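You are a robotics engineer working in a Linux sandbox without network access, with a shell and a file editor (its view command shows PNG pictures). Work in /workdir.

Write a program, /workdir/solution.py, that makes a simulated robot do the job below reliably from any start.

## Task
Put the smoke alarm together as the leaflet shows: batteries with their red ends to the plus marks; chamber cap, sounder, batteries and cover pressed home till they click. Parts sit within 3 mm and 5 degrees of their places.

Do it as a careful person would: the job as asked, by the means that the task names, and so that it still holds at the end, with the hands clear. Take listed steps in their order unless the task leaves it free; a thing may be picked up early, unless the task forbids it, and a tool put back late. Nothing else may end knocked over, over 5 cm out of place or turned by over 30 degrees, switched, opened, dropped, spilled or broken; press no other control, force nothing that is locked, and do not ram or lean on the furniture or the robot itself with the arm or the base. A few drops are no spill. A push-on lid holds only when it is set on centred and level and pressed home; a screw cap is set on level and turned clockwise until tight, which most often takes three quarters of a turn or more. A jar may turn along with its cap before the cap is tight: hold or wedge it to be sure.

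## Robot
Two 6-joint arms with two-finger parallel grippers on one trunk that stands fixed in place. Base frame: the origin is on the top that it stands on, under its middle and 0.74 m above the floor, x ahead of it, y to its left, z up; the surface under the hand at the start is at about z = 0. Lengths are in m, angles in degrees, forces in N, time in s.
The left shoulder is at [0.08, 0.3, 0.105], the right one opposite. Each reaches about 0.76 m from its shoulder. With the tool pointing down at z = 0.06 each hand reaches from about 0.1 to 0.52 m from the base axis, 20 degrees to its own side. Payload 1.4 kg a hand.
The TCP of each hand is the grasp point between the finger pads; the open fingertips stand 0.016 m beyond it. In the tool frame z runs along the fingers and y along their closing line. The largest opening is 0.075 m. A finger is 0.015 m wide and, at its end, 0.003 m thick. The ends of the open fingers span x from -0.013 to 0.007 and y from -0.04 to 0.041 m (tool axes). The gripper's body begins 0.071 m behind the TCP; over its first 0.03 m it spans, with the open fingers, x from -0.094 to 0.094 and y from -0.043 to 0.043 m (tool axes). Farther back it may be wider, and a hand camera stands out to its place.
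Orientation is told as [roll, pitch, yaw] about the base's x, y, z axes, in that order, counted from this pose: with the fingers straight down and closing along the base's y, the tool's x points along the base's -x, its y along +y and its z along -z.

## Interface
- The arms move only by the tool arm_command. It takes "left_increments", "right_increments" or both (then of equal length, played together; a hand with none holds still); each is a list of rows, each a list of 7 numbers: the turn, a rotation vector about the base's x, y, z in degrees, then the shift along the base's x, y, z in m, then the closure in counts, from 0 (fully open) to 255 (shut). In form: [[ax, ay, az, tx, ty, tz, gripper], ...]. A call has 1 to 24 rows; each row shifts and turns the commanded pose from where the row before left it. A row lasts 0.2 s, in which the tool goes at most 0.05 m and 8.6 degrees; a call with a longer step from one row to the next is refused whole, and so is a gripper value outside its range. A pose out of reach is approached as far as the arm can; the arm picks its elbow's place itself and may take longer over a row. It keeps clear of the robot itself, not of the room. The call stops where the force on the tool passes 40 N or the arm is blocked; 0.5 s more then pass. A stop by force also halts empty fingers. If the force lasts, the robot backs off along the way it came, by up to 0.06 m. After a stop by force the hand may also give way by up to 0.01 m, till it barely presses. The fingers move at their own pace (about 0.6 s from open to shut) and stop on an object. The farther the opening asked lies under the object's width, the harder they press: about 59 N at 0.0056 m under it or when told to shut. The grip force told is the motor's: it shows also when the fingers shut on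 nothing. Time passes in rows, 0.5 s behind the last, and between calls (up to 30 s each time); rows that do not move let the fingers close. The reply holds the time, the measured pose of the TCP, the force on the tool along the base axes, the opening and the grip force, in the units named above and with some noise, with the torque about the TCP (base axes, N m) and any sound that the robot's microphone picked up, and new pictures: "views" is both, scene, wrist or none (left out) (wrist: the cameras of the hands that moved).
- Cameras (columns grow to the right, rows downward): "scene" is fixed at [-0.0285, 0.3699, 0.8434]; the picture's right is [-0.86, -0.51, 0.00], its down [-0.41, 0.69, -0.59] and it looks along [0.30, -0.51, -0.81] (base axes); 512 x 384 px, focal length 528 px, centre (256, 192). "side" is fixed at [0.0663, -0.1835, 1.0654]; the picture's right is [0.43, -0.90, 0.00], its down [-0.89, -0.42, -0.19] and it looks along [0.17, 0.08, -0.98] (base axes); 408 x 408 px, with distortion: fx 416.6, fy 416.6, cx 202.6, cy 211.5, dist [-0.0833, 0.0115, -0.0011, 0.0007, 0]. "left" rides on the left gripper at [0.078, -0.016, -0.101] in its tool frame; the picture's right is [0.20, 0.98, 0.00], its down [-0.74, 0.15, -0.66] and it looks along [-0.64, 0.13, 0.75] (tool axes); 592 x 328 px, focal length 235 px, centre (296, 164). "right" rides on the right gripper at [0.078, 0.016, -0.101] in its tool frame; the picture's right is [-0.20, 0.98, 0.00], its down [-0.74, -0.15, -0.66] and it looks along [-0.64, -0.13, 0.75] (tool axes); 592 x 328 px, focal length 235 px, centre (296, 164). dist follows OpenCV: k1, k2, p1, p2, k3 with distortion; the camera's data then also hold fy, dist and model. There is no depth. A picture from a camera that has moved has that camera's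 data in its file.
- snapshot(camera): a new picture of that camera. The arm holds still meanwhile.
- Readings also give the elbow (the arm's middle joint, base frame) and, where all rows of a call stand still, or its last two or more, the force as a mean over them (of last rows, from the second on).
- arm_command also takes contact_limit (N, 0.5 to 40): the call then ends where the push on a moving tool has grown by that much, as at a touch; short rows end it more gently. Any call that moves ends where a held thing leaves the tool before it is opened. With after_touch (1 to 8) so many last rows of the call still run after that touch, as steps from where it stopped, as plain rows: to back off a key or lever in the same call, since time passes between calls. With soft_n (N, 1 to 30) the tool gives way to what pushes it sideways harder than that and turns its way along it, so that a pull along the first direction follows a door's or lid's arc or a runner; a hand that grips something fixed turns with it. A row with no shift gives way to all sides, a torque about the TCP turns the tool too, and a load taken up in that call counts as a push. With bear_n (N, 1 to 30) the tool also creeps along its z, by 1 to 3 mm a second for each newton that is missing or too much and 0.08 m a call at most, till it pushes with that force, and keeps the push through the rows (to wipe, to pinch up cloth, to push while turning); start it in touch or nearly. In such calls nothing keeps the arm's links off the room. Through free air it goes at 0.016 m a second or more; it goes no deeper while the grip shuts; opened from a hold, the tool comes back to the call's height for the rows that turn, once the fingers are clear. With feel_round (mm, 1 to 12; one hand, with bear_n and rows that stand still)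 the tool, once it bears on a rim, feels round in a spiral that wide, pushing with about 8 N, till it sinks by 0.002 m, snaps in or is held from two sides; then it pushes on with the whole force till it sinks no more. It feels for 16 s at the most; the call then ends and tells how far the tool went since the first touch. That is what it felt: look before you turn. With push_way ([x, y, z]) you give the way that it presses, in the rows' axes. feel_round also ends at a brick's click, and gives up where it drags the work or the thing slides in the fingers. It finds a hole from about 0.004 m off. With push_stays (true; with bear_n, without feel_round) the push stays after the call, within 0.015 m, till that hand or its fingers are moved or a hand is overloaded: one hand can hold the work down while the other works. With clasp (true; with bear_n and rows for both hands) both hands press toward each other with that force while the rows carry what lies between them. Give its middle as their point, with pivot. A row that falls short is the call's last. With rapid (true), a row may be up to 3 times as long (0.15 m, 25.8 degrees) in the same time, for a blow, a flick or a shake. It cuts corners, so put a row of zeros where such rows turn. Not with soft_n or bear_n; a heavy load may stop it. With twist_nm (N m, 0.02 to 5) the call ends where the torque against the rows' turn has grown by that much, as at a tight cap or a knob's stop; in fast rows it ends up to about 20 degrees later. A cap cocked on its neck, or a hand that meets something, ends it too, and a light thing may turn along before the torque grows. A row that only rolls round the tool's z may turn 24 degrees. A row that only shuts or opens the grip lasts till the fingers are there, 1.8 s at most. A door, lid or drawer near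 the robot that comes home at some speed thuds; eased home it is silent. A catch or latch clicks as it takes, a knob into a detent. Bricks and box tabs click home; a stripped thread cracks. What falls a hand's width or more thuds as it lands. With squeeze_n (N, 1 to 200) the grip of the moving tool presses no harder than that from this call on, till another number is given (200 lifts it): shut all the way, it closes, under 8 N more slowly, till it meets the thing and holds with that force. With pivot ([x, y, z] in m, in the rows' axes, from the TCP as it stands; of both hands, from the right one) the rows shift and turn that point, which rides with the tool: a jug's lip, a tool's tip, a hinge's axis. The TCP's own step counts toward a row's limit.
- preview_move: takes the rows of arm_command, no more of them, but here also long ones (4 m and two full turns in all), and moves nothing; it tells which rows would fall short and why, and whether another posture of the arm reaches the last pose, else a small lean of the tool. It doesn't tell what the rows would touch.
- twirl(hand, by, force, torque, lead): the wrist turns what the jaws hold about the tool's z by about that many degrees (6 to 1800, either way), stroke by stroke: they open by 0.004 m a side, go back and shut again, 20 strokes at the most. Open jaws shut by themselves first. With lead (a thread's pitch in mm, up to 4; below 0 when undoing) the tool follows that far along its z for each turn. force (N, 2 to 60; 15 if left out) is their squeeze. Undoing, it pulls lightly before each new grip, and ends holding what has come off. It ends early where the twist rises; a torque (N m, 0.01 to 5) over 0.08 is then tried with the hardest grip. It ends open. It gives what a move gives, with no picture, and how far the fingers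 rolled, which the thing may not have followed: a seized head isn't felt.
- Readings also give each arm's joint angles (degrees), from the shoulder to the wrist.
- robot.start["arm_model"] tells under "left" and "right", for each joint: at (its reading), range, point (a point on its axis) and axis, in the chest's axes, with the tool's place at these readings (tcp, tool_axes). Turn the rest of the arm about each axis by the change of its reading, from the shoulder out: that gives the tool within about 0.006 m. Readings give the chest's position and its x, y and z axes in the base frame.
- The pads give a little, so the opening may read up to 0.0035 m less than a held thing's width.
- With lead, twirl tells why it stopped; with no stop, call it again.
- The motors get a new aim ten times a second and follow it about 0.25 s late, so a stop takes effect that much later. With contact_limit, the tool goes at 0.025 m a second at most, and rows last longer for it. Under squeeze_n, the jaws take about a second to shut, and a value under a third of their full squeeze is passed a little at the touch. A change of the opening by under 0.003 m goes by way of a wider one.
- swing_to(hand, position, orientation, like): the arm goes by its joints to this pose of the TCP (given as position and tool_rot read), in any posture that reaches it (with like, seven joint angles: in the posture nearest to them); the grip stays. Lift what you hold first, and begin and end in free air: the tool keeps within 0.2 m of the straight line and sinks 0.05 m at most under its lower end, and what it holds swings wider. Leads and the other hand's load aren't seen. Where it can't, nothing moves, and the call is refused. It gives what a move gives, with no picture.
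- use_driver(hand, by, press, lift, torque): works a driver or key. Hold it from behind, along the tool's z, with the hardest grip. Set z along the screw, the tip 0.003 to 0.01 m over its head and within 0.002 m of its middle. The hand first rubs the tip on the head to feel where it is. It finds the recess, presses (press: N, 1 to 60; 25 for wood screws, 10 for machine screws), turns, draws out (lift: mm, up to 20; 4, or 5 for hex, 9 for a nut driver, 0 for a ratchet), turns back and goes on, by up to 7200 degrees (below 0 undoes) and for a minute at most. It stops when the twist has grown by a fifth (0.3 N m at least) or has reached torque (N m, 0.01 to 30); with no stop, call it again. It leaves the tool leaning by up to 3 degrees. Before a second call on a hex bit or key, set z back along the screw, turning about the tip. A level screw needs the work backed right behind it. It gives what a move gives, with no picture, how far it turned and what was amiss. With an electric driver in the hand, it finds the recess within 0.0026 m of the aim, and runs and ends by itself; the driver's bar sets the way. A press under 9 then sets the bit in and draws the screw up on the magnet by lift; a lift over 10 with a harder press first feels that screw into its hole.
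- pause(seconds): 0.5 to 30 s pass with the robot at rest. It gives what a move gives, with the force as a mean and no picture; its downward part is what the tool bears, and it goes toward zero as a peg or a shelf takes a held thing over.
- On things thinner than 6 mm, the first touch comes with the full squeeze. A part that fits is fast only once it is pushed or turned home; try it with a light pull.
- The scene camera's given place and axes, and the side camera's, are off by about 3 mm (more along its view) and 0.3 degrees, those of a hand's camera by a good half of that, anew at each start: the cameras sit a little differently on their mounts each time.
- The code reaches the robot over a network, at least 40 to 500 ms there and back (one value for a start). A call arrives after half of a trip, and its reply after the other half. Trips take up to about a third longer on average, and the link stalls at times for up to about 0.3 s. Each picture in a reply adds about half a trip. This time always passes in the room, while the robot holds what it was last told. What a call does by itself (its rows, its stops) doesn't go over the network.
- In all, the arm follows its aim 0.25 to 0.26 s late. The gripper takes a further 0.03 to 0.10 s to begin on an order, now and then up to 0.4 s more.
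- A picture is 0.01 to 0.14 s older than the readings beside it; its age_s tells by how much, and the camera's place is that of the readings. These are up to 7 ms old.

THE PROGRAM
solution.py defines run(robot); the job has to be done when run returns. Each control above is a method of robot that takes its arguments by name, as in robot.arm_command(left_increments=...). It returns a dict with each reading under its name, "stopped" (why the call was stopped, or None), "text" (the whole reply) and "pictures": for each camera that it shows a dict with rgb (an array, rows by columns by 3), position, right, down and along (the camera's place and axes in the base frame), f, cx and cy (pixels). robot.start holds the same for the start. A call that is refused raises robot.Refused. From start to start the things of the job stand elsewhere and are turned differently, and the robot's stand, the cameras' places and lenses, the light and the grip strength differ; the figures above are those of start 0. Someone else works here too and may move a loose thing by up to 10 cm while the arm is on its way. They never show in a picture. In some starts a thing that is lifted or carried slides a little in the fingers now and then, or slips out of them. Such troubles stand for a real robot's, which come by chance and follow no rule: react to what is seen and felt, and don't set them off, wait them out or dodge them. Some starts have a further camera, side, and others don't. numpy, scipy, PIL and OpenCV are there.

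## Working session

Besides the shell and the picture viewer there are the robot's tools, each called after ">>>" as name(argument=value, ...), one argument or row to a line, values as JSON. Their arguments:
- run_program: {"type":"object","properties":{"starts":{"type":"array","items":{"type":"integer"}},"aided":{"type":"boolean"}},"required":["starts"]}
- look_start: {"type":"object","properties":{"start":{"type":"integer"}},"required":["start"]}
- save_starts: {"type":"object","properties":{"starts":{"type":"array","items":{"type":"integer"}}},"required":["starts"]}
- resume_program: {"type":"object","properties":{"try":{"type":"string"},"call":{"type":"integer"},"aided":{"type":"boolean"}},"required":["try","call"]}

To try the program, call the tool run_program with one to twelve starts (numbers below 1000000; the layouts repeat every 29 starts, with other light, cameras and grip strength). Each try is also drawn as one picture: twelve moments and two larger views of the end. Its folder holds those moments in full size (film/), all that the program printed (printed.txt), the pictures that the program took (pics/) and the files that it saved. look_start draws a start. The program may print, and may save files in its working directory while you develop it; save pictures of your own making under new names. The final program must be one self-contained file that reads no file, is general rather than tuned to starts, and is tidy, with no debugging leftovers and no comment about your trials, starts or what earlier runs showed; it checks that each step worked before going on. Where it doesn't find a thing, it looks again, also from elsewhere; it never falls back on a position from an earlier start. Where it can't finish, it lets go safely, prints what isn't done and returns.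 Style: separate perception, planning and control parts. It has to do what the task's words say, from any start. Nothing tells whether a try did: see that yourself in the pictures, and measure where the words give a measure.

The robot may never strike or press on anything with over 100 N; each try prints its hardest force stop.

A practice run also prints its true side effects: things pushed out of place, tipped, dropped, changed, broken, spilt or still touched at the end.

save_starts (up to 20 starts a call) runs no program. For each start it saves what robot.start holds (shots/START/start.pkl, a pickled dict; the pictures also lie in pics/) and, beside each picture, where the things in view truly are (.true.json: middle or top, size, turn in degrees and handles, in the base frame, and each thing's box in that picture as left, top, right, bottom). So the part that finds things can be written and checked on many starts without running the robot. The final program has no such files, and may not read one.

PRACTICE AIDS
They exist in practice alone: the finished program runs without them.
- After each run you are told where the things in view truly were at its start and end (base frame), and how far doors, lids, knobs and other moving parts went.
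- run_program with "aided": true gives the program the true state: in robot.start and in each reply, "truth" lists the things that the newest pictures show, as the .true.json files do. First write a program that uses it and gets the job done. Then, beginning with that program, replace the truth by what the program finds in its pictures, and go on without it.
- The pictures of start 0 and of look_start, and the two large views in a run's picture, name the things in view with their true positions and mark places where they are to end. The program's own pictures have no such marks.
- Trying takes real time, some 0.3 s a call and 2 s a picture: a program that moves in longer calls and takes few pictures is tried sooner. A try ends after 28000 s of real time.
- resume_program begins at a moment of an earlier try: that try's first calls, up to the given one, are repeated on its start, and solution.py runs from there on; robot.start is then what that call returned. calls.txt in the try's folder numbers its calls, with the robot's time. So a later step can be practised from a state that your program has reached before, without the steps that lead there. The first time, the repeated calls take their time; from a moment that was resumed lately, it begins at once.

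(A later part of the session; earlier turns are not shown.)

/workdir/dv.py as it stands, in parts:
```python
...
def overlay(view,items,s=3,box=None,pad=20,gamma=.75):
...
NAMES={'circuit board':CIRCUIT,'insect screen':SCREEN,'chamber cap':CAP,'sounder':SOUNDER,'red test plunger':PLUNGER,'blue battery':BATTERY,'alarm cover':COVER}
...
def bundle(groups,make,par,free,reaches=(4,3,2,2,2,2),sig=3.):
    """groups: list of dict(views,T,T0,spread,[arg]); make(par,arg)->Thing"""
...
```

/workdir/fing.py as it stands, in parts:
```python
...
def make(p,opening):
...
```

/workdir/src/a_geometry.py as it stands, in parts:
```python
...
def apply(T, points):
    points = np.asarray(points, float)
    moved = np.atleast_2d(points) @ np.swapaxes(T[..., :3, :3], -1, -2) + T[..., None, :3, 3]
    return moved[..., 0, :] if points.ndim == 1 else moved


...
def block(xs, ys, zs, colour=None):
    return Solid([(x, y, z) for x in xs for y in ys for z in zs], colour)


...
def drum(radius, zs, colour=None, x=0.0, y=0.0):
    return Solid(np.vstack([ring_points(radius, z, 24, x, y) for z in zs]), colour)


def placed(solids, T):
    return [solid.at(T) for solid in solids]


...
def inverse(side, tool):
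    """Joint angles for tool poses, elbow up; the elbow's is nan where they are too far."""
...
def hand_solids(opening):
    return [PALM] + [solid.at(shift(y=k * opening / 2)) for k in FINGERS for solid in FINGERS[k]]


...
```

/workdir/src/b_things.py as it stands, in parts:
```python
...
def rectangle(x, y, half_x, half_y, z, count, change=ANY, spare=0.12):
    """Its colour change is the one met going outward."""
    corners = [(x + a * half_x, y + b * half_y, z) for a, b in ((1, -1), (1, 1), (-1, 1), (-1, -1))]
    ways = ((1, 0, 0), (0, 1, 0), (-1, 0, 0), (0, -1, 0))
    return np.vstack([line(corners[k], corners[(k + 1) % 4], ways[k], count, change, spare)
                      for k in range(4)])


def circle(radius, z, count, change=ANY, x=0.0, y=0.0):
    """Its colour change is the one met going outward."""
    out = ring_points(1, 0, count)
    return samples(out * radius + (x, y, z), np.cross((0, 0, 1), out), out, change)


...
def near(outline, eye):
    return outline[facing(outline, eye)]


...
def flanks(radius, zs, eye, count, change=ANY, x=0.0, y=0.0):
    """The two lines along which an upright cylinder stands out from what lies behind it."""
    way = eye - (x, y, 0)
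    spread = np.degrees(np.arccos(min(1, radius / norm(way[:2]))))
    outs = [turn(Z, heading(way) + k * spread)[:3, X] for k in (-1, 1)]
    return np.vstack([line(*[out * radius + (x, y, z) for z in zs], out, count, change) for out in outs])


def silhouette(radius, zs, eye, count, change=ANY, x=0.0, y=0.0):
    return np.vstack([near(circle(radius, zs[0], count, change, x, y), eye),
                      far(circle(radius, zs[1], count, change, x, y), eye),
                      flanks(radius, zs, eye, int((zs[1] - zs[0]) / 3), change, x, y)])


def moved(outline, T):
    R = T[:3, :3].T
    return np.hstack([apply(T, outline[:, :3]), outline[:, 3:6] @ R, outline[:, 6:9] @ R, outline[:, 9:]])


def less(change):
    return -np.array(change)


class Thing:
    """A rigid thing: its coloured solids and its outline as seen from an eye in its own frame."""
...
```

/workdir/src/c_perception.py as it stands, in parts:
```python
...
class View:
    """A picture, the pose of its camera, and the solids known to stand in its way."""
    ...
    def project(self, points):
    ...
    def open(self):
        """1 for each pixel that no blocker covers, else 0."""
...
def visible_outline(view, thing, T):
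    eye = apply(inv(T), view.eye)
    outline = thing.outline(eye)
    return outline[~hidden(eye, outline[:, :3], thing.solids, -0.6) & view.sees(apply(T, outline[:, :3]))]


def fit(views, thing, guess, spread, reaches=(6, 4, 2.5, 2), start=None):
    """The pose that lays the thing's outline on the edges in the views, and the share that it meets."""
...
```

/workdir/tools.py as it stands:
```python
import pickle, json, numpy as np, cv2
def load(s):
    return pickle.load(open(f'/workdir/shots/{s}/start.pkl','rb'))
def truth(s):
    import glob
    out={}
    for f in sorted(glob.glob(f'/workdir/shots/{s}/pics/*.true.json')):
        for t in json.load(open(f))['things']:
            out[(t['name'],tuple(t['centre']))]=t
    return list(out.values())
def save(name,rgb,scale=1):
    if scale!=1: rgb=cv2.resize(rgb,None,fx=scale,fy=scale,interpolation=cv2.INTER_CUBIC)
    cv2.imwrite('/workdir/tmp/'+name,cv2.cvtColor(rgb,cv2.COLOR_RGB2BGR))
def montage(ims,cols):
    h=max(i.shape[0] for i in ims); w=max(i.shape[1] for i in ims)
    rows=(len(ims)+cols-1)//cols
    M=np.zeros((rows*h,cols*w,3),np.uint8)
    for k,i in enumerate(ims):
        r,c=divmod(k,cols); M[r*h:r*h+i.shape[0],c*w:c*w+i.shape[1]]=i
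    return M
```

```bash
cd /workdir; cat runs/012_start{4,10}/dev.txt
```

```text
   ! 3 snapshot None ['taken']
   ! 4 snapshot None ['taken']
right cal [  1.01   1.04   1.47  -8.4    0.93  -1.77 -22.23  -2.5    7.54  -0.33  -1.62] [-2.66 -0.48  2.26 -0.15  0.05  0.05] 14
insect screen hover [ 0.35 -3.69 -0.9  -0.04  0.01  3.09] 0.46 0.88
  low [ 0.13 -0.43  0.43 -0.05 -0.01  0.  ] 0.9
  at [ 1.2  -0.28  0.16 -0.02  0.02 -0.  ] 0.93
  touch 5 [ 0.4  -0.24 -0.15] [-0.4  3.3  2.3]
  touch 9 [ 0.45 -0.1  -0.25] [0.9 3.1 6.8]
  touch [-0.18  0.35 -0.82  0.08 -0.05  0.01] 0.91
  gripped 36.900000000000006 54.6
  held [-0.15 -0.55 -0.42  0.4  -0.71  0.01] 0.8 [([0.145, -0.085, 0.034], 0)]
battery hover [ 2.72 -7.51  3.47  0.02  0.   -0.71] 0.81 0.7
  low [ 0.12 -0.44 -0.63  0.02  0.   -0.11] 0.7
  at [-0.22 -0.25 -0.47  0.05  0.01  0.01] 0.66
  touch 5.5 [-2.94 -2.12  1.22] [-0.5  0.1  0.8]
  touch 9.5 [-5.3  -4.29  0.42] [0.9 1.1 0.5]
  touch [-0.28  0.13  0.08  0.05  0.01  0.22] 0.69
  gripped 13.100000000000001 54.8
  held [-0.81  1.22  0.12  0.15 -0.88  0.94] 0.53 [([0.28, -0.046, 0.035], 3), ([0.126, -0.156, 0.007], 0)]
battery hover [-2.52 -5.23  3.02  0.01 -0.02 -0.48] 0.86 0.76
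  low [ 1.38  0.01 -0.16  0.01 -0.03  0.14] 0.72
  at [-0.25 -0.68 -1.16  0.   -0.01 -0.29] 0.65
  touch 5.5 [ 0.14  0.49 -1.32] [ 0.  -0.6  4.6]
  touch 9.5 [ 0.21  0.13 -1.32] [-0.8  0.4  8.3]
  touch [-0.3   0.05  0.13  0.   -0.01  0.05] 0.68
  gripped 12.8 54.8
  held [-0.03 -0.42 -1.32 -0.05 -1.11 -0.2 ] 0.56 [([0.282, -0.045, 0.007], 9), ([0.125, -0.158, 0.038], 2)]
cover hover [10.3  -3.99  3.85  0.06 -0.48  4.57] 0.78 0.75
  low [-0.07  0.34 -0.38  0.08 -0.28  0.05] 0.79
  at [-0.47  0.67 -0.06  0.24 -0.24  0.23] 0.72
  gripped 52.5 55.2
  held [ 0.31  0.23 -0.1   0.05 -0.    0.  ] 0.76 [([0.376, -0.524, 0.052], 1)]
left cal [-0.45  1.23  0.05  3.94 -0.14  1.57 17.82 -1.81  0.47  0.   -0.6 ] [-2.58 -0.34  4.62 -0.04  0.03  0.08] 123
circuit board hover [ 4.53  0.65  0.6   0.03  0.18 -0.19] 0.83 0.84
  low [-0.33 -0.13 -0.85  0.04  0.13 -0.06] 0.83
  at [-0.89 -1.29 -0.39 -0.05  0.01 -0.27] 0.8
  gripped 28.7 54.6
  held [ 1.14 -0.21 -2.   -0.01 -1.36  0.23] 0.84 [([0.48, 0.015, 0.04], 0)]
chamber cap hover [ 3.92  1.8  -1.02  0.01  0.02 -1.16] 0.91 0.71
  low [-0.16 -0.64 -1.71  0.06  0.05 -0.01] 0.72
  at [-0.39 -0.67 -0.12  0.    0.02  0.  ] 0.68
  touch 6 [-0.36 -0.22  3.06] [-0.8  1.5  3.2]
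  touch 10 [-0.49 -0.07  2.76] [-0.5  0.7  6.4]
  touch [-0.06 -0.74 -1.32 -0.01  0.02  0.  ] 0.72
  gripped 36.7 54.6
  held [ 0.19  0.01 -1.15  0.37  1.6  -0.04] 1.0 [([0.343, 0.084, 0.033], 0)]
sounder hover [ 3.22  2.02 -0.39  0.05  0.12  1.29] 0.9 0.99
  low [-0.69 -0.2  -0.41  0.01  0.15  0.01] 0.94
  at [-0.74 -1.38 -0.01  0.07  0.17 -0.01] 0.85
  touch 7 [0.25 0.59 0.8 ] [0.9 0.1 5.5]
  touch 11 [0.25 0.59 0.6 ] [ 2.2 -0.6  8.7]
  touch [-0.01 -0.3  -0.62  0.04  0.16  0.01] 0.84
  gripped 27.900000000000002 54.3
  held [ 0.72  0.58 -1.18  0.4   2.68 -0.07] 0.95 [([0.328, 0.151, 0.036], 0)]
   ! 3 snapshot None ['taken']
   ! 4 snapshot None ['taken']
left cal [ 0.35  0.05  0.69  3.19  0.55 -0.71 13.32  6.28 -0.6   0.42 -0.41] [-1.63 -0.45  2.49  0.01  0.07  0.05] 14
circuit board hover [-3.05  9.23  3.    0.03 -0.11 -0.26] 0.71 0.77
  low [ 0.26  0.66 -0.12  0.15  0.01 -0.12] 0.77
  at [ 0.4  -1.26 -0.27  0.1  -0.03 -0.37] 0.74
  gripped 29.4 60.1
  held [ 0.21  0.58 -0.47  0.03  3.14 -0.77] 0.88 [([0.217, 0.449, 0.041], 1)]
insect screen hover [-2.2   7.04  1.69  0.05 -0.02 -0.3 ] 0.44 0.86
  low [-0.83  1.49 -0.12  0.03 -0.07 -0.01] 0.82
  at [-0.15  0.08 -0.12  0.13 -0.02  0.02] 0.8
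  touch 5 [1.66 0.53 0.42] [0.8 0.5 2.3]
  touch 9 [1.66 0.49 0.09] [2.2 1.4 6.4]
  touch [-0.23 -0.32 -0.06  0.07 -0.02  0.  ] 0.75
  gripped 36.6 59.7
  held [ 0.21  0.68 -0.93 -0.35 -0.7  -0.02] 0.83 [([0.278, 0.357, 0.035], 0)]
plunger hover [ 1.03  6.83 -3.28  0.13 -0.22  0.57] 0.85 0.95
  low [-0.06  2.62 -0.26  0.2  -0.18  0.03] 0.91
  at [-0.33  0.2   1.23  0.13 -0.11  0.02] 0.93
  gripped 14.3 59.8
  held [ 0.55  1.26 -0.93  0.11 -1.03  0.01] 0.97 [([0.438, 0.425, 0.048], 1)]
chamber cap hover [-1.37  6.08 -0.03 -0.04 -0.01 -1.03] 0.89 0.88
  low [-0.85  2.83 -1.05 -0.08  0.04 -0.02] 0.84
  at [ 0.15  0.25 -0.83 -0.01  0.09 -0.02] 0.87
  touch 6 [-0.07  0.4   3.03] [2.7 0.5 7.8]
  touch 10 [0.19 0.29 2.53] [ 1.2  0.5 10.3]
  touch [ 0.35 -0.17 -0.12 -0.08  0.07 -0.  ] 0.87
  gripped 35.7 59.5
  held [-0.02  0.13 -0.15  0.11  0.3  -0.  ] 0.9 [([0.416, 0.351, 0.031], 0)]
sounder tight -3.265727263405779
battery tight 0.6565863777845209
battery hover [-7.45  5.62  2.27 -0.   -0.01 -0.31] 0.86 0.72
  low [-1.64 -0.19 -0.33  0.    0.01 -0.27] 0.72
  at [-0.05  0.37  0.24 -0.   -0.    0.05] 0.69
  touch 5.5 [-2.2  -1.92  0.57] [ 0.3 -2.6  0.8]
  touch 9.5 [-2.21 -1.45 -0.04] [ 1.2 -2.1  3.9]
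  touch [ 0.76  0.11  0.94 -0.   -0.02  0.13] 0.65
  gripped 13.100000000000001 60.5
  held [ 0.42 -0.18 -2.27 -0.02 -1.98 -0.29] 0.68 [([0.176, 0.334, 0.007], 0), ([0.137, 0.03, 0.036], 2)]
right cal [-0.11  0.38  0.73 -0.69 -0.12 -1.23 -3.82  7.49  4.   -0.27 -0.9 ] [-1.82  0.4   2.47  0.05 -0.05 -0.08] 154
cover hover [-4.2   3.37  4.03 -0.38  0.36 -1.78] 0.82 0.76
  low [-0.48  1.53 -0.64 -0.11  0.02  0.06] 0.75
  at [ 0.28 -0.17  0.22 -0.04 -0.16  0.15] 0.76
  gripped 52.400000000000006 60.8
  held [-0.6  -0.07 -0.44  0.03 -0.12  0.  ] 0.76 [([0.318, -0.146, 0.055], 0)]
```

```bash
cd /workdir; tail -12 runs/012_start1/dev.txt; grep -A7 '^battery' runs/012_start{15,1}/dev.txt -h | grep touch; cat > t.py <<'E'
from dv import *
L=pickle.load(open('runs/012_start4/log.pkl','rb'))
for l in L:
    if l['name']=='battery': print(l['tag'],inverse(l['side'],l['tool']),l['tool'][:3,3],l['force'])
L=pickle.load(open('runs/012_start1/log.pkl','rb'))
for l in L[-3:]: print(l['name'],l['tag'],l['T'][:3,3],[(t['centre']) for t in l['truth'] if 'screen' in t['name']])
E
python3 t.py
```

```text
  touch 9 [ 0.52  0.61 -2.78] [-2.7  1.1  2.2]
  touch [ 1.36  0.74  1.98  0.   -0.    0.01] 0.12
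  gripped 0.0 43.1
  held [-0.04  0.59 -1.02  0.18 -0.82  0.  ] 0.04 [([0.447, 0.078, 0.005], 0)]
plunger hover [ 2.27 -4.49 -2.56  0.18 -0.13 -3.25] 0.84 0.98
  low [-0.06 -1.55  0.3   0.11 -0.13 -0.01] 1.0
  at [-0.26  0.35  0.67  0.08 -0.15 -0.04] 0.98
  gripped 14.6 60.5
  held [ 0.43  0.74 -1.12  0.37 -1.17  0.03] 1.0 [([0.334, 0.31, 0.051], 0)]
sounder hover [ 0.62 -5.95 -1.33 -0.    0.14  1.87] 0.87 0.95
  low [-0.1   0.67  0.72 -0.03  0.16  0.  ] 0.89
   ! 149 arm_command None ["left hand out of reach, approached as far as the arm can: row 1 (row 1: the arm would meet the robot's body; short by 0.005 m and 0.0 degrees)"]
  touch 5.5 [-0.42 -0.41 -2.19] [-0.4  1.6  5. ]
  touch 9.5 [-0.58 -0.3  -2.29] [0.2 1.4 8.3]
  touch [-0.53  0.33 -0.77 -0.   -0.    0.37] 0.7
  touch 5.5 [-0.61  1.46  2.4 ] [ 0.5 -0.4 -1.4]
  touch 9.5 [-1.21  4.27  1.57] [ 1.  -0.2  0.3]
  touch [-0.15  0.7   0.19  0.04  0.2  -0.26] 0.83
hover [ 54.97  22.37  92.04  65.75  90.22 -46.96] [280.66 -42.29  62.57] [-2.1 -1.8 -0.4]
low [ 53.96  22.87  96.75  60.33  90.21 -47.79] [284.49 -47.92  39.21] [0.1 0.1 0.6]
at [ 53.74  23.88  99.09  57.03  90.22 -47.3 ] [284.89 -49.18  23.37] [-0.5 -0.4  0.2]
touch [ 53.78  23.86 100.02  54.42  90.2  -47.26] [287.99 -44.37  18.84] [0.2 1.4 0.6]
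pre [ 53.85  23.98  99.59  56.56  90.22 -47.28] [283.76 -49.57  20.71] [-0.2  0.   0.3]
gripped [ 53.86  24.2   99.56  56.94  90.24 -47.32] [282.74 -50.95  19.84] [-0.9 -1.   0.2]
lifted [ 53.76  22.63  95.36  63.41  90.11 -47.29] [281.65 -52.87  47.31] [ 1.  -0.6 -2.1]
after [ 53.87  21.73  93.02  66.46  90.2  -47.39] [281.51 -52.46  62.76] [-0.1  0.2 -1.6]
hover [ 54.99 -16.14 132.1   63.6   89.84  34.31] [ 130.34 -155.57   64.89] [1.6 1.  1.3]
low [ 55.3  -15.25 137.94  57.38  89.99  35.  ] [ 126.23 -159.95   37.73] [0.6 0.  1.5]
at [ 54.82 -13.8  140.57  53.3   89.87  33.93] [ 127.41 -161.05   22.7 ] [1.  0.4 0.6]
touch [ 54.81 -13.09 141.62  51.57  89.88  34.51] [ 127.26 -160.71   16.38] [-1.1  0.9  8.2]
pre [ 54.82 -13.89 141.01  52.81  90.    34.53] [ 127.32 -161.21   21.02] [-0.8 -1.1 -0.7]
gripped [ 54.94 -13.09 140.79  52.84  90.15  34.63] [ 127.32 -161.26   19.87] [-1.8 -1.   0.8]
lifted [ 54.67 -16.19 135.69  60.93  90.01  34.56] [ 127.06 -162.29   50.18] [-0.1  0.4 -1.3]
after [ 54.56 -17.   132.87  64.72  90.08  34.24] [ 127.36 -163.08   64.71] [ 0.3  0.5 -1.4]
plunger after [336.96 304.31  -1.59] [[0.447, 0.078, 0.005]]
sounder hover [ 81. -18.   0.] [[0.447, 0.078, 0.005]]
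sounder low [ 81.62 -23.95  -1.33] [[0.447, 0.078, 0.005]]
```

```bash
cd /workdir
cat > t.py <<'E'
from dv import *
ims=[]
L=pickle.load(open('runs/012_start15/log.pkl','rb'))
TH={t.name:t for t in NAMES.values()}
for n in TH:
    l=[l for l in L if l['name']==n and l['tag']=='lifted'][0]
    p=(255*(l['pic']['rgb']/255)**.7).astype(np.uint8)
    if n=='cover': ims.append(cv2.resize(p[0:260,130:460],None,fx=1.8,fy=1.8,interpolation=cv2.INTER_CUBIC))
    elif n=='circuit board': ims.append(cv2.resize(p[20:220,170:420],None,fx=2.3,fy=2.3,interpolation=cv2.INTER_CUBIC))
    else: ims.append(cv2.resize(p[70:190,220:370],None,fx=4,fy=4,interpolation=cv2.INTER_CUBIC))
l=[l for l in L if l['name']=='cover' and l['tag']=='hover'][0];p=(255*(l['pic']['rgb']/255)**.7).astype(np.uint8);ims.append(cv2.resize(p[0:260,130:460],None,fx=1.8,fy=1.8,interpolation=cv2.INTER_CUBIC))
l=[l for l in L if l['name']=='circuit board' and l['tag']=='low'][0];p=(255*(l['pic']['rgb']/255)**.7).astype(np.uint8);ims.append(cv2.resize(p[20:180,200:400],None,fx=3,fy=3,interpolation=cv2.INTER_CUBIC))
save('a.png',montage(ims,3))
E
rm -f tmp/a.png; python3 t.py
```

```text
(no output)
```

View /workdir/tmp/a.png

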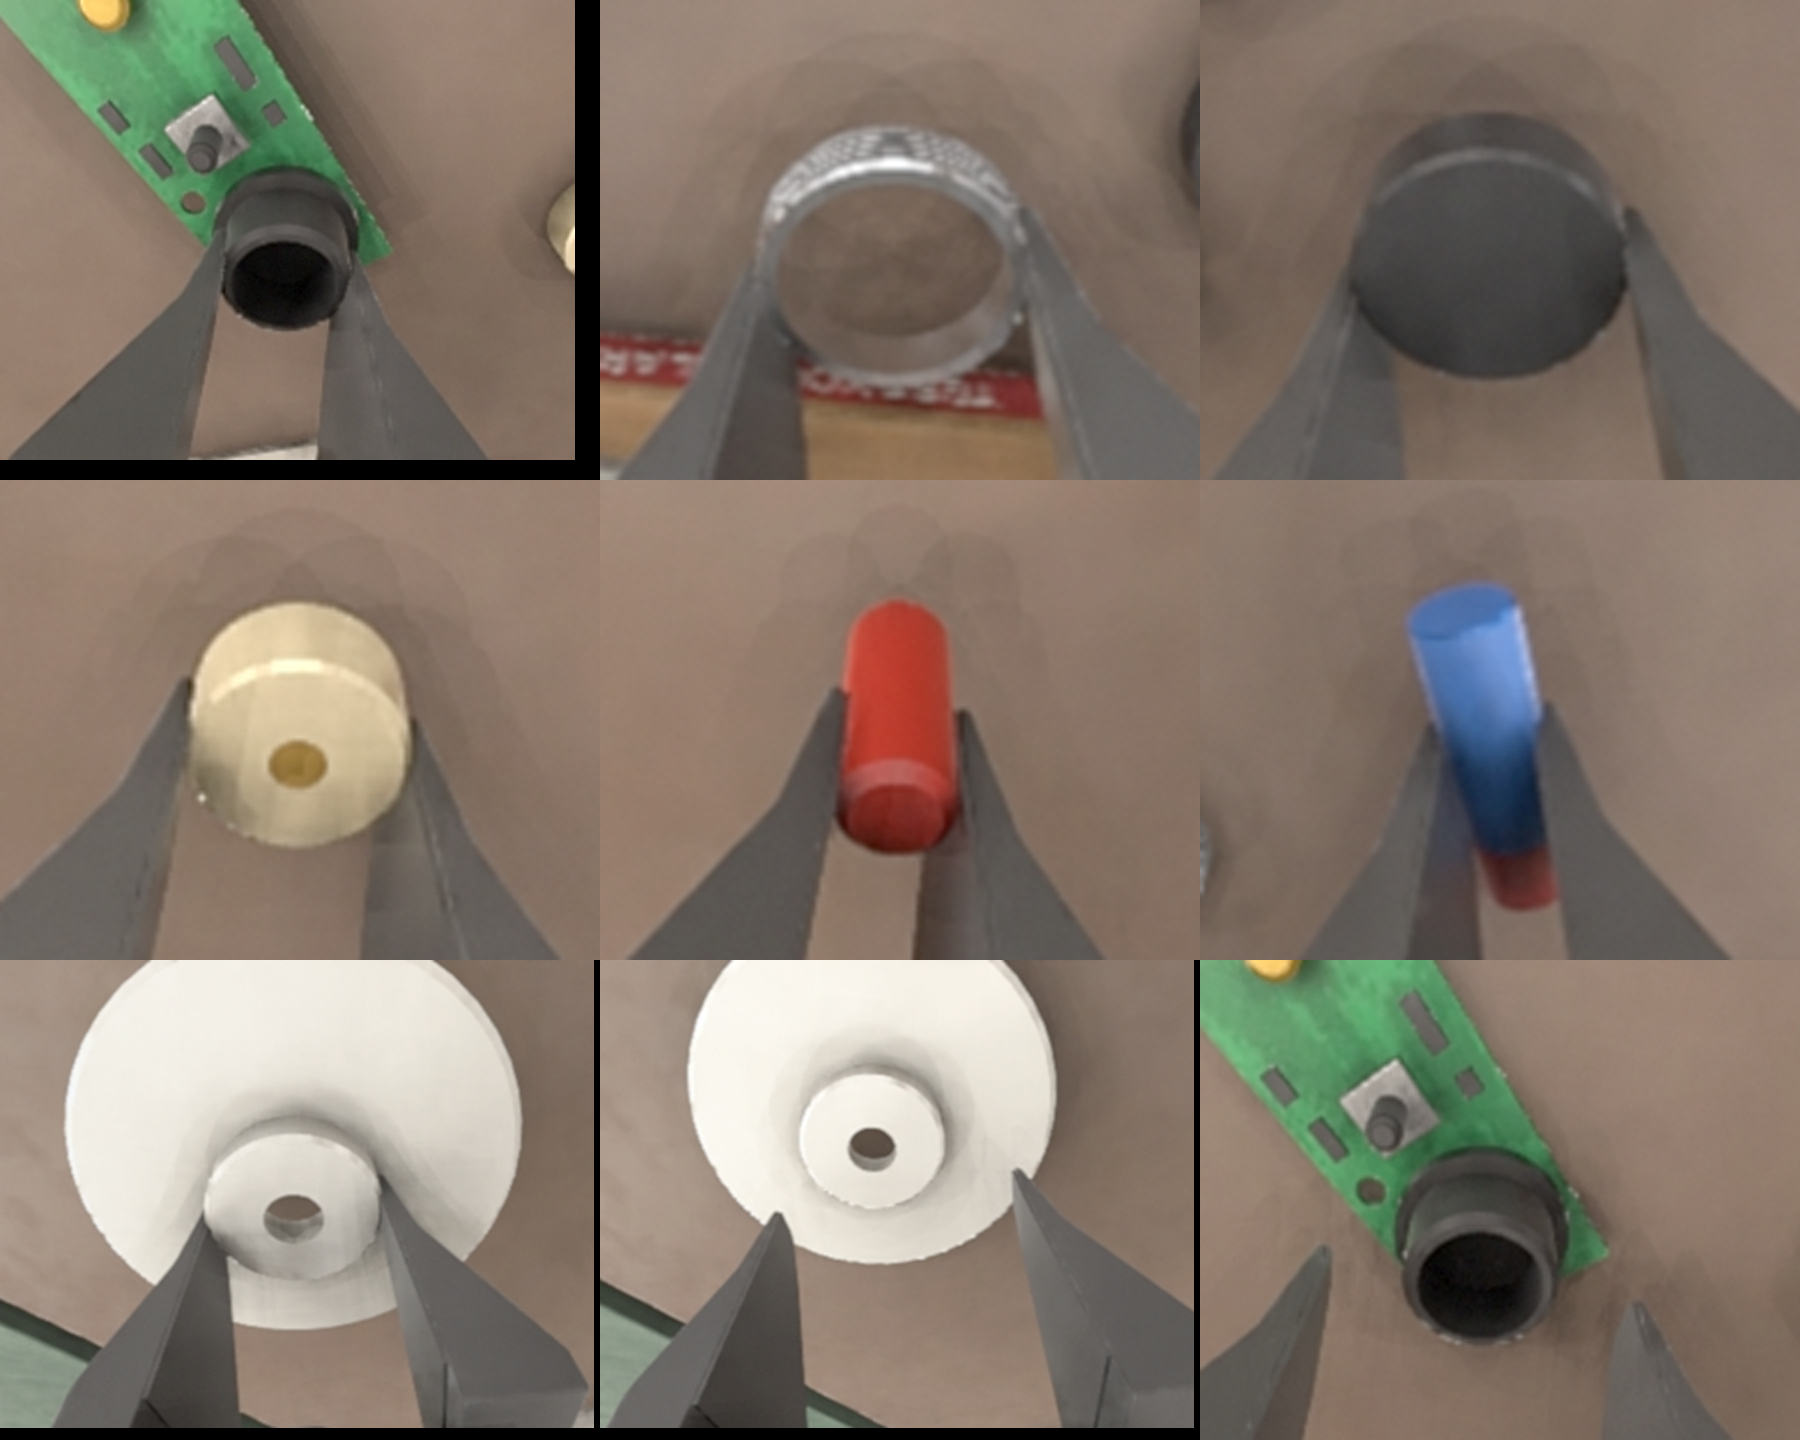

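```bash
cd /workdir; cat > pb.py <<'E'
from dv import *
LOGS=[l for s in (4,10,15,1) for l in pickle.load(open(f'runs/012_start{s}/log.pkl','rb')) if not(s==1 and l['name']=='insect screen')]
def groups(name,tags=('hover','low','at','touch','pre','gripped','lifted')):
    G=[];last=None
    for l in LOGS:
        if l['name']!=name: continue
        if l['tag']=='hover': seq=[];G.append(seq)
        seq.append(l)
    out=[]
    for seq in G:
        T=[l for l in seq if l['tag'] in('pre','at','low')][-1]['T']
        for l in seq:
            if l['tag']=='gripped': H=inv(l['tool'])@T
            if l['tag'] not in tags: continue
            v=View(l['pic'],l['tool']@l['mount'],placed(hand_solids(l['opening']),l['tool']))
            T0=l['tool']@H if l['tag']=='lifted' else T
            held=l['tag']=='lifted'
            out.append(dict(views=[v],T0=T0,T=T0,spread=np.array([6,6,6,2 if held else .4,2 if held else .4,3]),l=l))
    return out
def init(G,th):
    for g in G: g['T'],g['share']=fit(g['views'],th,g['T0'],g['spread'],(12,9,6,4,3) if g['l']['tag']=='hover' else (6,4,3))
def report(G):
    print('touch tip z',[round(apply(inv(g['T'])@g['l']['tool'],(3,0,16))[2],1) for g in G if g['l']['tag']=='touch'],' shares',np.array([g['share'] for g in G]).mean().round(2))
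    print('held y',[round((inv(g['l']['tool'])@g['T'])[1,3],1) for g in G if g['l']['tag'] in('lifted',)])
    for t in('hover','low','at','gripped'): print(t,'dz',np.array([g['T'][2,3]-g['T0'][2,3] for g in G if g['l']['tag']==t]).round(1),end=' ')
    print()
def show(G,th,n=6,tags=('low','lifted'),s=4):
    return [overlay(g['views'][0],[(th,g['T'])],s,'auto',10) for g in G if g['l']['tag'] in tags][:n]
E
cat > t.py <<'E'
from pb import *
ims=[]
def go(name,make,par,free):
    G=groups(name);init(G,make(par,None));print(name);p=bundle(G,make,par,free,(3,2,2,2));report(G);ims.extend(show(G,make(p,None),4))
def screen(p,a): return Thing('s',[],lambda e:np.vstack([silhouette(p['R'],(0,p['h']),e,50),near(circle(p['r'],p['h2'],40,LIGHTER),e),far(circle(p['r2'],0,40),e)]))
go('insect screen',screen,dict(R=19,h=9.5,r=16,h2=10,r2=16),['h','r','h2','r2'])
def cap(p,a): return Thing('s',[],lambda e:silhouette(p['R'],(0,p['h']),e,60,LIGHTER))
go('chamber cap',cap,dict(R=19,h=11),['h'])
def snd(p,a): return Thing('s',[],lambda e:np.vstack([silhouette(p['R'],(0,p['h']),e,50),circle(p['r'],p['h2'],20,BLUER)]))
go('sounder',snd,dict(R=15,h=15,r=4,h2=16),['h','r','h2'])
def pl(p,a): return Thing('s',[],lambda e:np.vstack([near(circle(p['R'],0,30,less(REDDER)),e),far(circle(p['R'],p['h'],30,less(REDDER)),e),flanks(p['R'],(0,41),e,14,less(REDDER))]))
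go('plunger',pl,dict(R=8,h=41),['h'])
save('a.png',montage(ims,4))
E
rm -f tmp/a.png; python3 t.py | grep -v med | sed 's/np.float64//g'
```

```text
insect screen
h=8.30(0.13), r=16.00(0.05), h2=8.68(0.16), r2=16.07(0.06)
touch tip z [(-1.0), (-1.5), (-0.5)]  shares 0.78
held y [(-0.3), (0.3), (-0.3)]
hover dz [ -9.4 -10.2  -3.9] low dz [1.7 1.5 1.9] at dz [1.8 1.6 1.8] gripped dz [1.9 2.6 3.6] 
chamber cap
h=10.73(0.16)
touch tip z [(1.0), (0.9), (1.8), (2.3)]  shares 0.7
held y [(0.6), (0.6), (-0.7), (-0.6)]
hover dz [3.9 4.2 5.3 1.2] low dz [2.  2.9 4.3 2.2] at dz [1.9 2.3 2.6 1.4] gripped dz [2.7 2.  3.2 2.3] 
sounder
h=14.90(0.15), r=3.86(0.02), h2=16.10(0.12)
touch tip z [(-0.6), (-0.2)]  shares 0.97
held y [(0.4), (0.4)]
hover dz [2.1 1.3 2.1] low dz [1.7 1.6 2.7] at dz [1.7 1.7] gripped dz [2.4 3. ] 
plunger
h=41.04(0.24)
touch tip z []  shares 0.99
held y [(0.9), (0.6), (0.5)]
hover dz [1.9 2.7 1.9] low dz [2.8 3.1 3.2] at dz [3.4 3.6 3.2] gripped dz [3.  2.8 3.2] 
```

View /workdir/tmp/a.png

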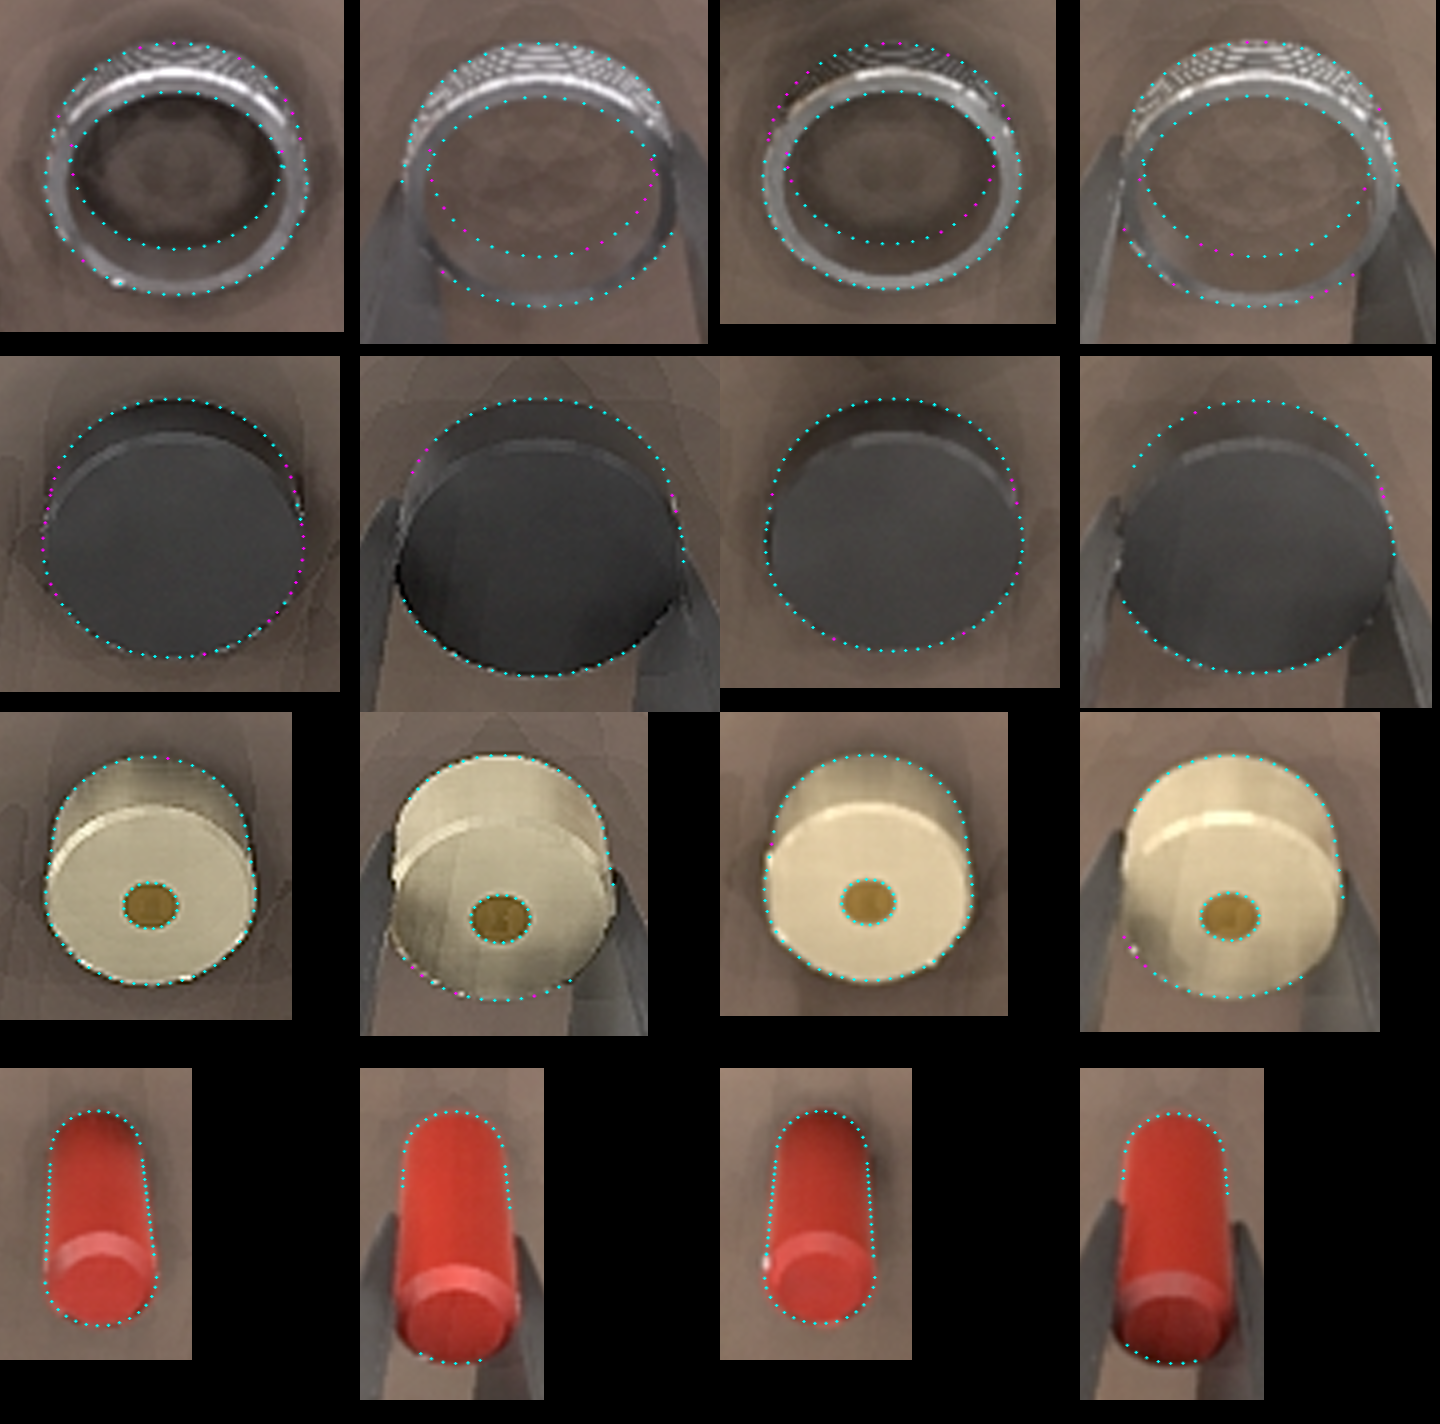

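```bash
cd /workdir; cat > t.py <<'E'
from pb import *
G=groups('circuit board');init(G,CIRCUIT);ims=[]
for g in sorted([g for g in G if g['l']['tag'] in('hover','low')],key=lambda g:-len(visible_outline(g['views'][0],CIRCUIT,g['T'])))[:4]:
    v=g['views'][0];x,y=np.meshgrid(np.arange(-30,30,.125),np.arange(60,-60,-.125))
    uv=v.project(apply(g['T'],np.c_[x.ravel(),y.ravel(),np.full(x.size,2.)])).reshape(*x.shape,2).astype(np.float32)
    im=cv2.remap((255*(v.rgb/255)**.7).astype(np.uint8),uv,None,cv2.INTER_CUBIC)
    for k in range(0,480,80): im[::4,k]=(255,255,0)
    for k in range(0,960,80): im[k,::4]=(255,255,0)
    ims.append(im);print(apply(inv(g['T']),v.eye))
save('a.png',montage(ims,4))
E
rm -f tmp/a.png; python3 t.py
```

```text
[-62.4    7.33 148.12]
[-60.14   1.4  165.12]
[ 41.66  29.75 144.15]
[ 41.87  24.81 172.04]
```

View /workdir/tmp/a.png

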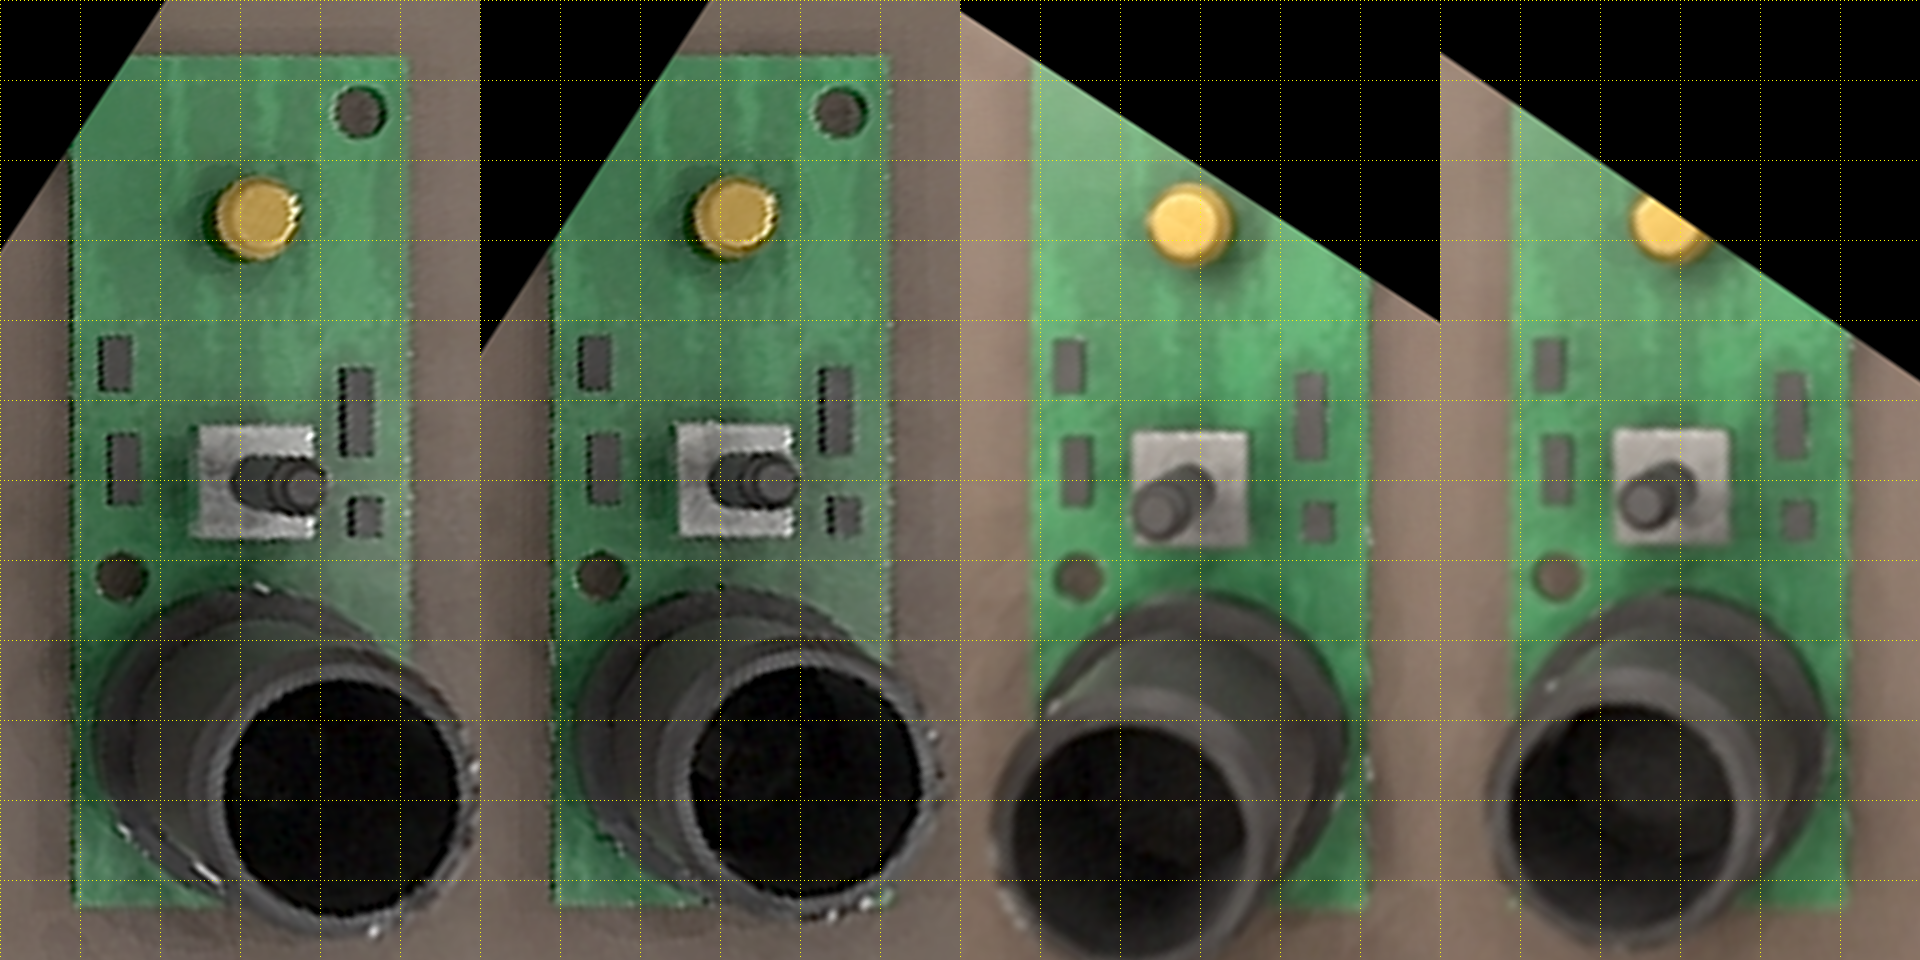

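```bash
cd /workdir; cat > t.py <<'E'
from pb import *
ims=[]
def go(name,make,par,free,s=3,n=4):
    G=groups(name);init(G,make(par,None));print(name);p=bundle(G,make,par,free,(3,2,2,2));report(G);ims.extend(show(G,make(p,None),n,s=s))
def pcb(p,a):
    def o(e):
        r=rectangle(0,0,21,53,2,22,less(GREENER),.05);r0=rectangle(0,0,21,53,p['z0'],22,less(GREENER),.05)
        return np.vstack([far(r,e),near(r0,e),circle(p['hr'],2,10,GREENER,p['h1x'],p['h1y']),circle(p['hr'],2,10,GREENER,p['h2x'],p['h2y']),
          circle(p['ci'],p['ct'],36,LIGHTER,y=p['cy']),near(circle(p['fr'],2,30,GREENER,y=p['cy']),e),far(circle(p['co'],p['ct2'],30,y=p['cy']),e),
          far(rectangle(0,0,p['sw'],p['sw'],p['st'],4,GREENER),e),far(circle(p['pr'],p['pt'],16,less(REDDER),y=p['py']),e)]
          +[rectangle(p[k+'x'],p[k+'y'],p['cw'],p[k+'l'],p['chz'],2,GREENER,.3) for k in 'abcd'])
    return Thing('p',CIRCUIT.solids,o)
par=dict(z0=1,hr=3.2,h1x=-15,h1y=-12,h2x=15,h2y=46,ci=12.3,ct=26,cy=-32,fr=18.7,co=15.5,ct2=24,sw=7,st=6.4,pr=5,pt=7,py=32,cw=2,chz=2.5,ax=-16,ay=14.5,al=3.5,bx=-15,by=1.5,bl=4.5,cx=14.2,cl=5.5,dx=15.2,dy=-4.8,dl=2.5)
par['Cx']=par.pop('cx');par['Cl']=par.pop('cl');par['Cy']=8.3
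def pcb2(p,a):
    q=dict(p);th=pcb({**p,'cx':0,'cl':0},a)
    def o(e):
        r=rectangle(0,0,21,53,2,22,less(GREENER),.05);r0=rectangle(0,0,21,53,p['z0'],22,less(GREENER),.05)
        return np.vstack([far(r,e),near(r0,e),circle(p['hr'],2,10,GREENER,p['h1x'],p['h1y']),circle(p['hr'],2,10,GREENER,p['h2x'],p['h2y']),
          circle(p['ci'],p['ct'],36,LIGHTER,y=p['cy']),near(circle(p['fr'],2,30,GREENER,y=p['cy']),e),far(circle(p['co'],p['ct2'],30,y=p['cy']),e),
          far(rectangle(0,0,p['sw'],p['sw'],p['st'],4,GREENER),e),far(circle(p['pr'],p['pt'],16,less(REDDER),y=p['py']),e)]
          +[rectangle(p[k+'x'],p[k+'y'],p['cw'],p[k+'l'],p['chz'],2,GREENER,.3) for k in 'abCd'])
    return Thing('p',[block((-21, 21), (-53, 53), (0, 1)),drum(15.2, (2, 23), y=CHAMBER_Y), drum(18.5, (2, 3.5), y=CHAMBER_Y),block((-6.7, 6.7), (-6.7, 6.7), (2, 5.6)), drum(3.5, (6, 17)), drum(4.8, (2, 6), y=POST_Y)],o)
go('circuit board',pcb2,par,list(par))
def bat(p,a):
    def o(eye):
        eye = apply(inv(CELL_AXES), eye);R=p['R']
        edges = [flanks(R, (-24, 14), eye, 14, less(BLUER)), flanks(R, (15, 24), eye, 4, less(REDDER))]
        for z, change, seen in ((p['b'], (1, 0, -1), near), (p['e1'], less(REDDER), near if eye[Z]<24 else far), (p['e0'], BLUER, near if eye[Z] > -25 else far)):
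            edge = seen(circle(R, z, 24, change), eye);edge[:, 6:9] = (0, 0, 1);edges.append(edge)
        return moved(np.vstack(edges), CELL_AXES)
    return Thing('b',[],o)
go('battery',bat,dict(R=7.25,b=14,e1=24.5,e0=-25),['R','b','e1'],4)
def cov(p,a):
    return Thing('c',[drum(p['R']-1, (0, p['h']-1)),drum(p['rb']-1,(30,p['hb']-1))],lambda e:np.vstack([circle(p['R'],p['h'],100,less(BLUER)),far(circle(p['rb'],p['hb'],50,less(LIGHTER)),e),near(circle(p['rh'],p['hh'],24,LIGHTER),e)]))
go('cover',cov,dict(R=71,h=38,rb=26.5,hb=53,rh=9,hh=54),['h','rb','hb','rh'],1)
save('a.png',montage([cv2.resize(i,None,fx=440/max(i.shape),fy=440/max(i.shape),interpolation=cv2.INTER_AREA) for i in ims],4))
E
rm -f tmp/a.png; python3 t.py | grep -v med | sed 's/np.float64//g'
```

```text
circuit board
z0=1.58(0.16), hr=3.04(0.02), h1x=-15.01(0.04), h1y=-11.95(0.05), h2x=14.88(0.09), h2y=45.89(0.07), ci=12.28(0.02), ct=25.95(0.09), cy=-31.94(0.06), fr=18.68(0.05), co=15.49(0.06), ct2=23.90(0.14), sw=7.05(0.05), st=6.23(0.20), pr=4.87(0.06), pt=6.77(0.22), py=32.01(0.06), cw=2.03(0.02), chz=3.08(0.09), ax=-15.98(0.04), ay=14.43(0.05), al=3.46(0.03), bx=-14.98(0.04), by=1.43(0.05), bl=4.46(0.03), dx=15.01(0.04), dy=-4.57(0.05), dl=2.52(0.04), Cx=13.98(0.04), Cl=5.47(0.03), Cy=8.43(0.05)
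touch tip z []  shares 0.92
held y [(22.7), (0.2), (-22.1), (-0.2)]
hover dz [1.5 0.5 0.5 0.8] low dz [0.6 0.2 0.2 1.1] at dz [0.5 0.3 0.1 0.4] gripped dz [2.  0.9 0.2 0.5] 
battery
R=7.27(0.06), b=11.13(0.28), e1=23.04(0.37)
touch tip z [(0.0), (-1.5), (-0.6), (-1.6), (0.3)]  shares 0.8
held y [(0.2), (-0.2), (0.3), (-0.0), (-0.3)]
hover dz [-2.  -1.3  1.3 -0.8  1.9] low dz [-0.4 -0.7  0.5  1.   1.8] at dz [-0.9 -0.6 -2.9 -0.2  1.7] gripped dz [ 2.5 -0.4 -2.1  1.3  3.7] 
cover
h=37.80(0.14), rb=26.91(0.04), hb=52.16(0.14), rh=9.07(0.05)
touch tip z []  shares 0.92
held y [(-0.7), (-0.6), (-0.5), (-0.5)]
hover dz [ 0.4  0.5 -0.3 -0. ] low dz [ 0.1 -0.1  0.2  0.6] at dz [0.1 0.  0.1 0.1] gripped dz [0.2 0.5 0.4 0.2] 
```

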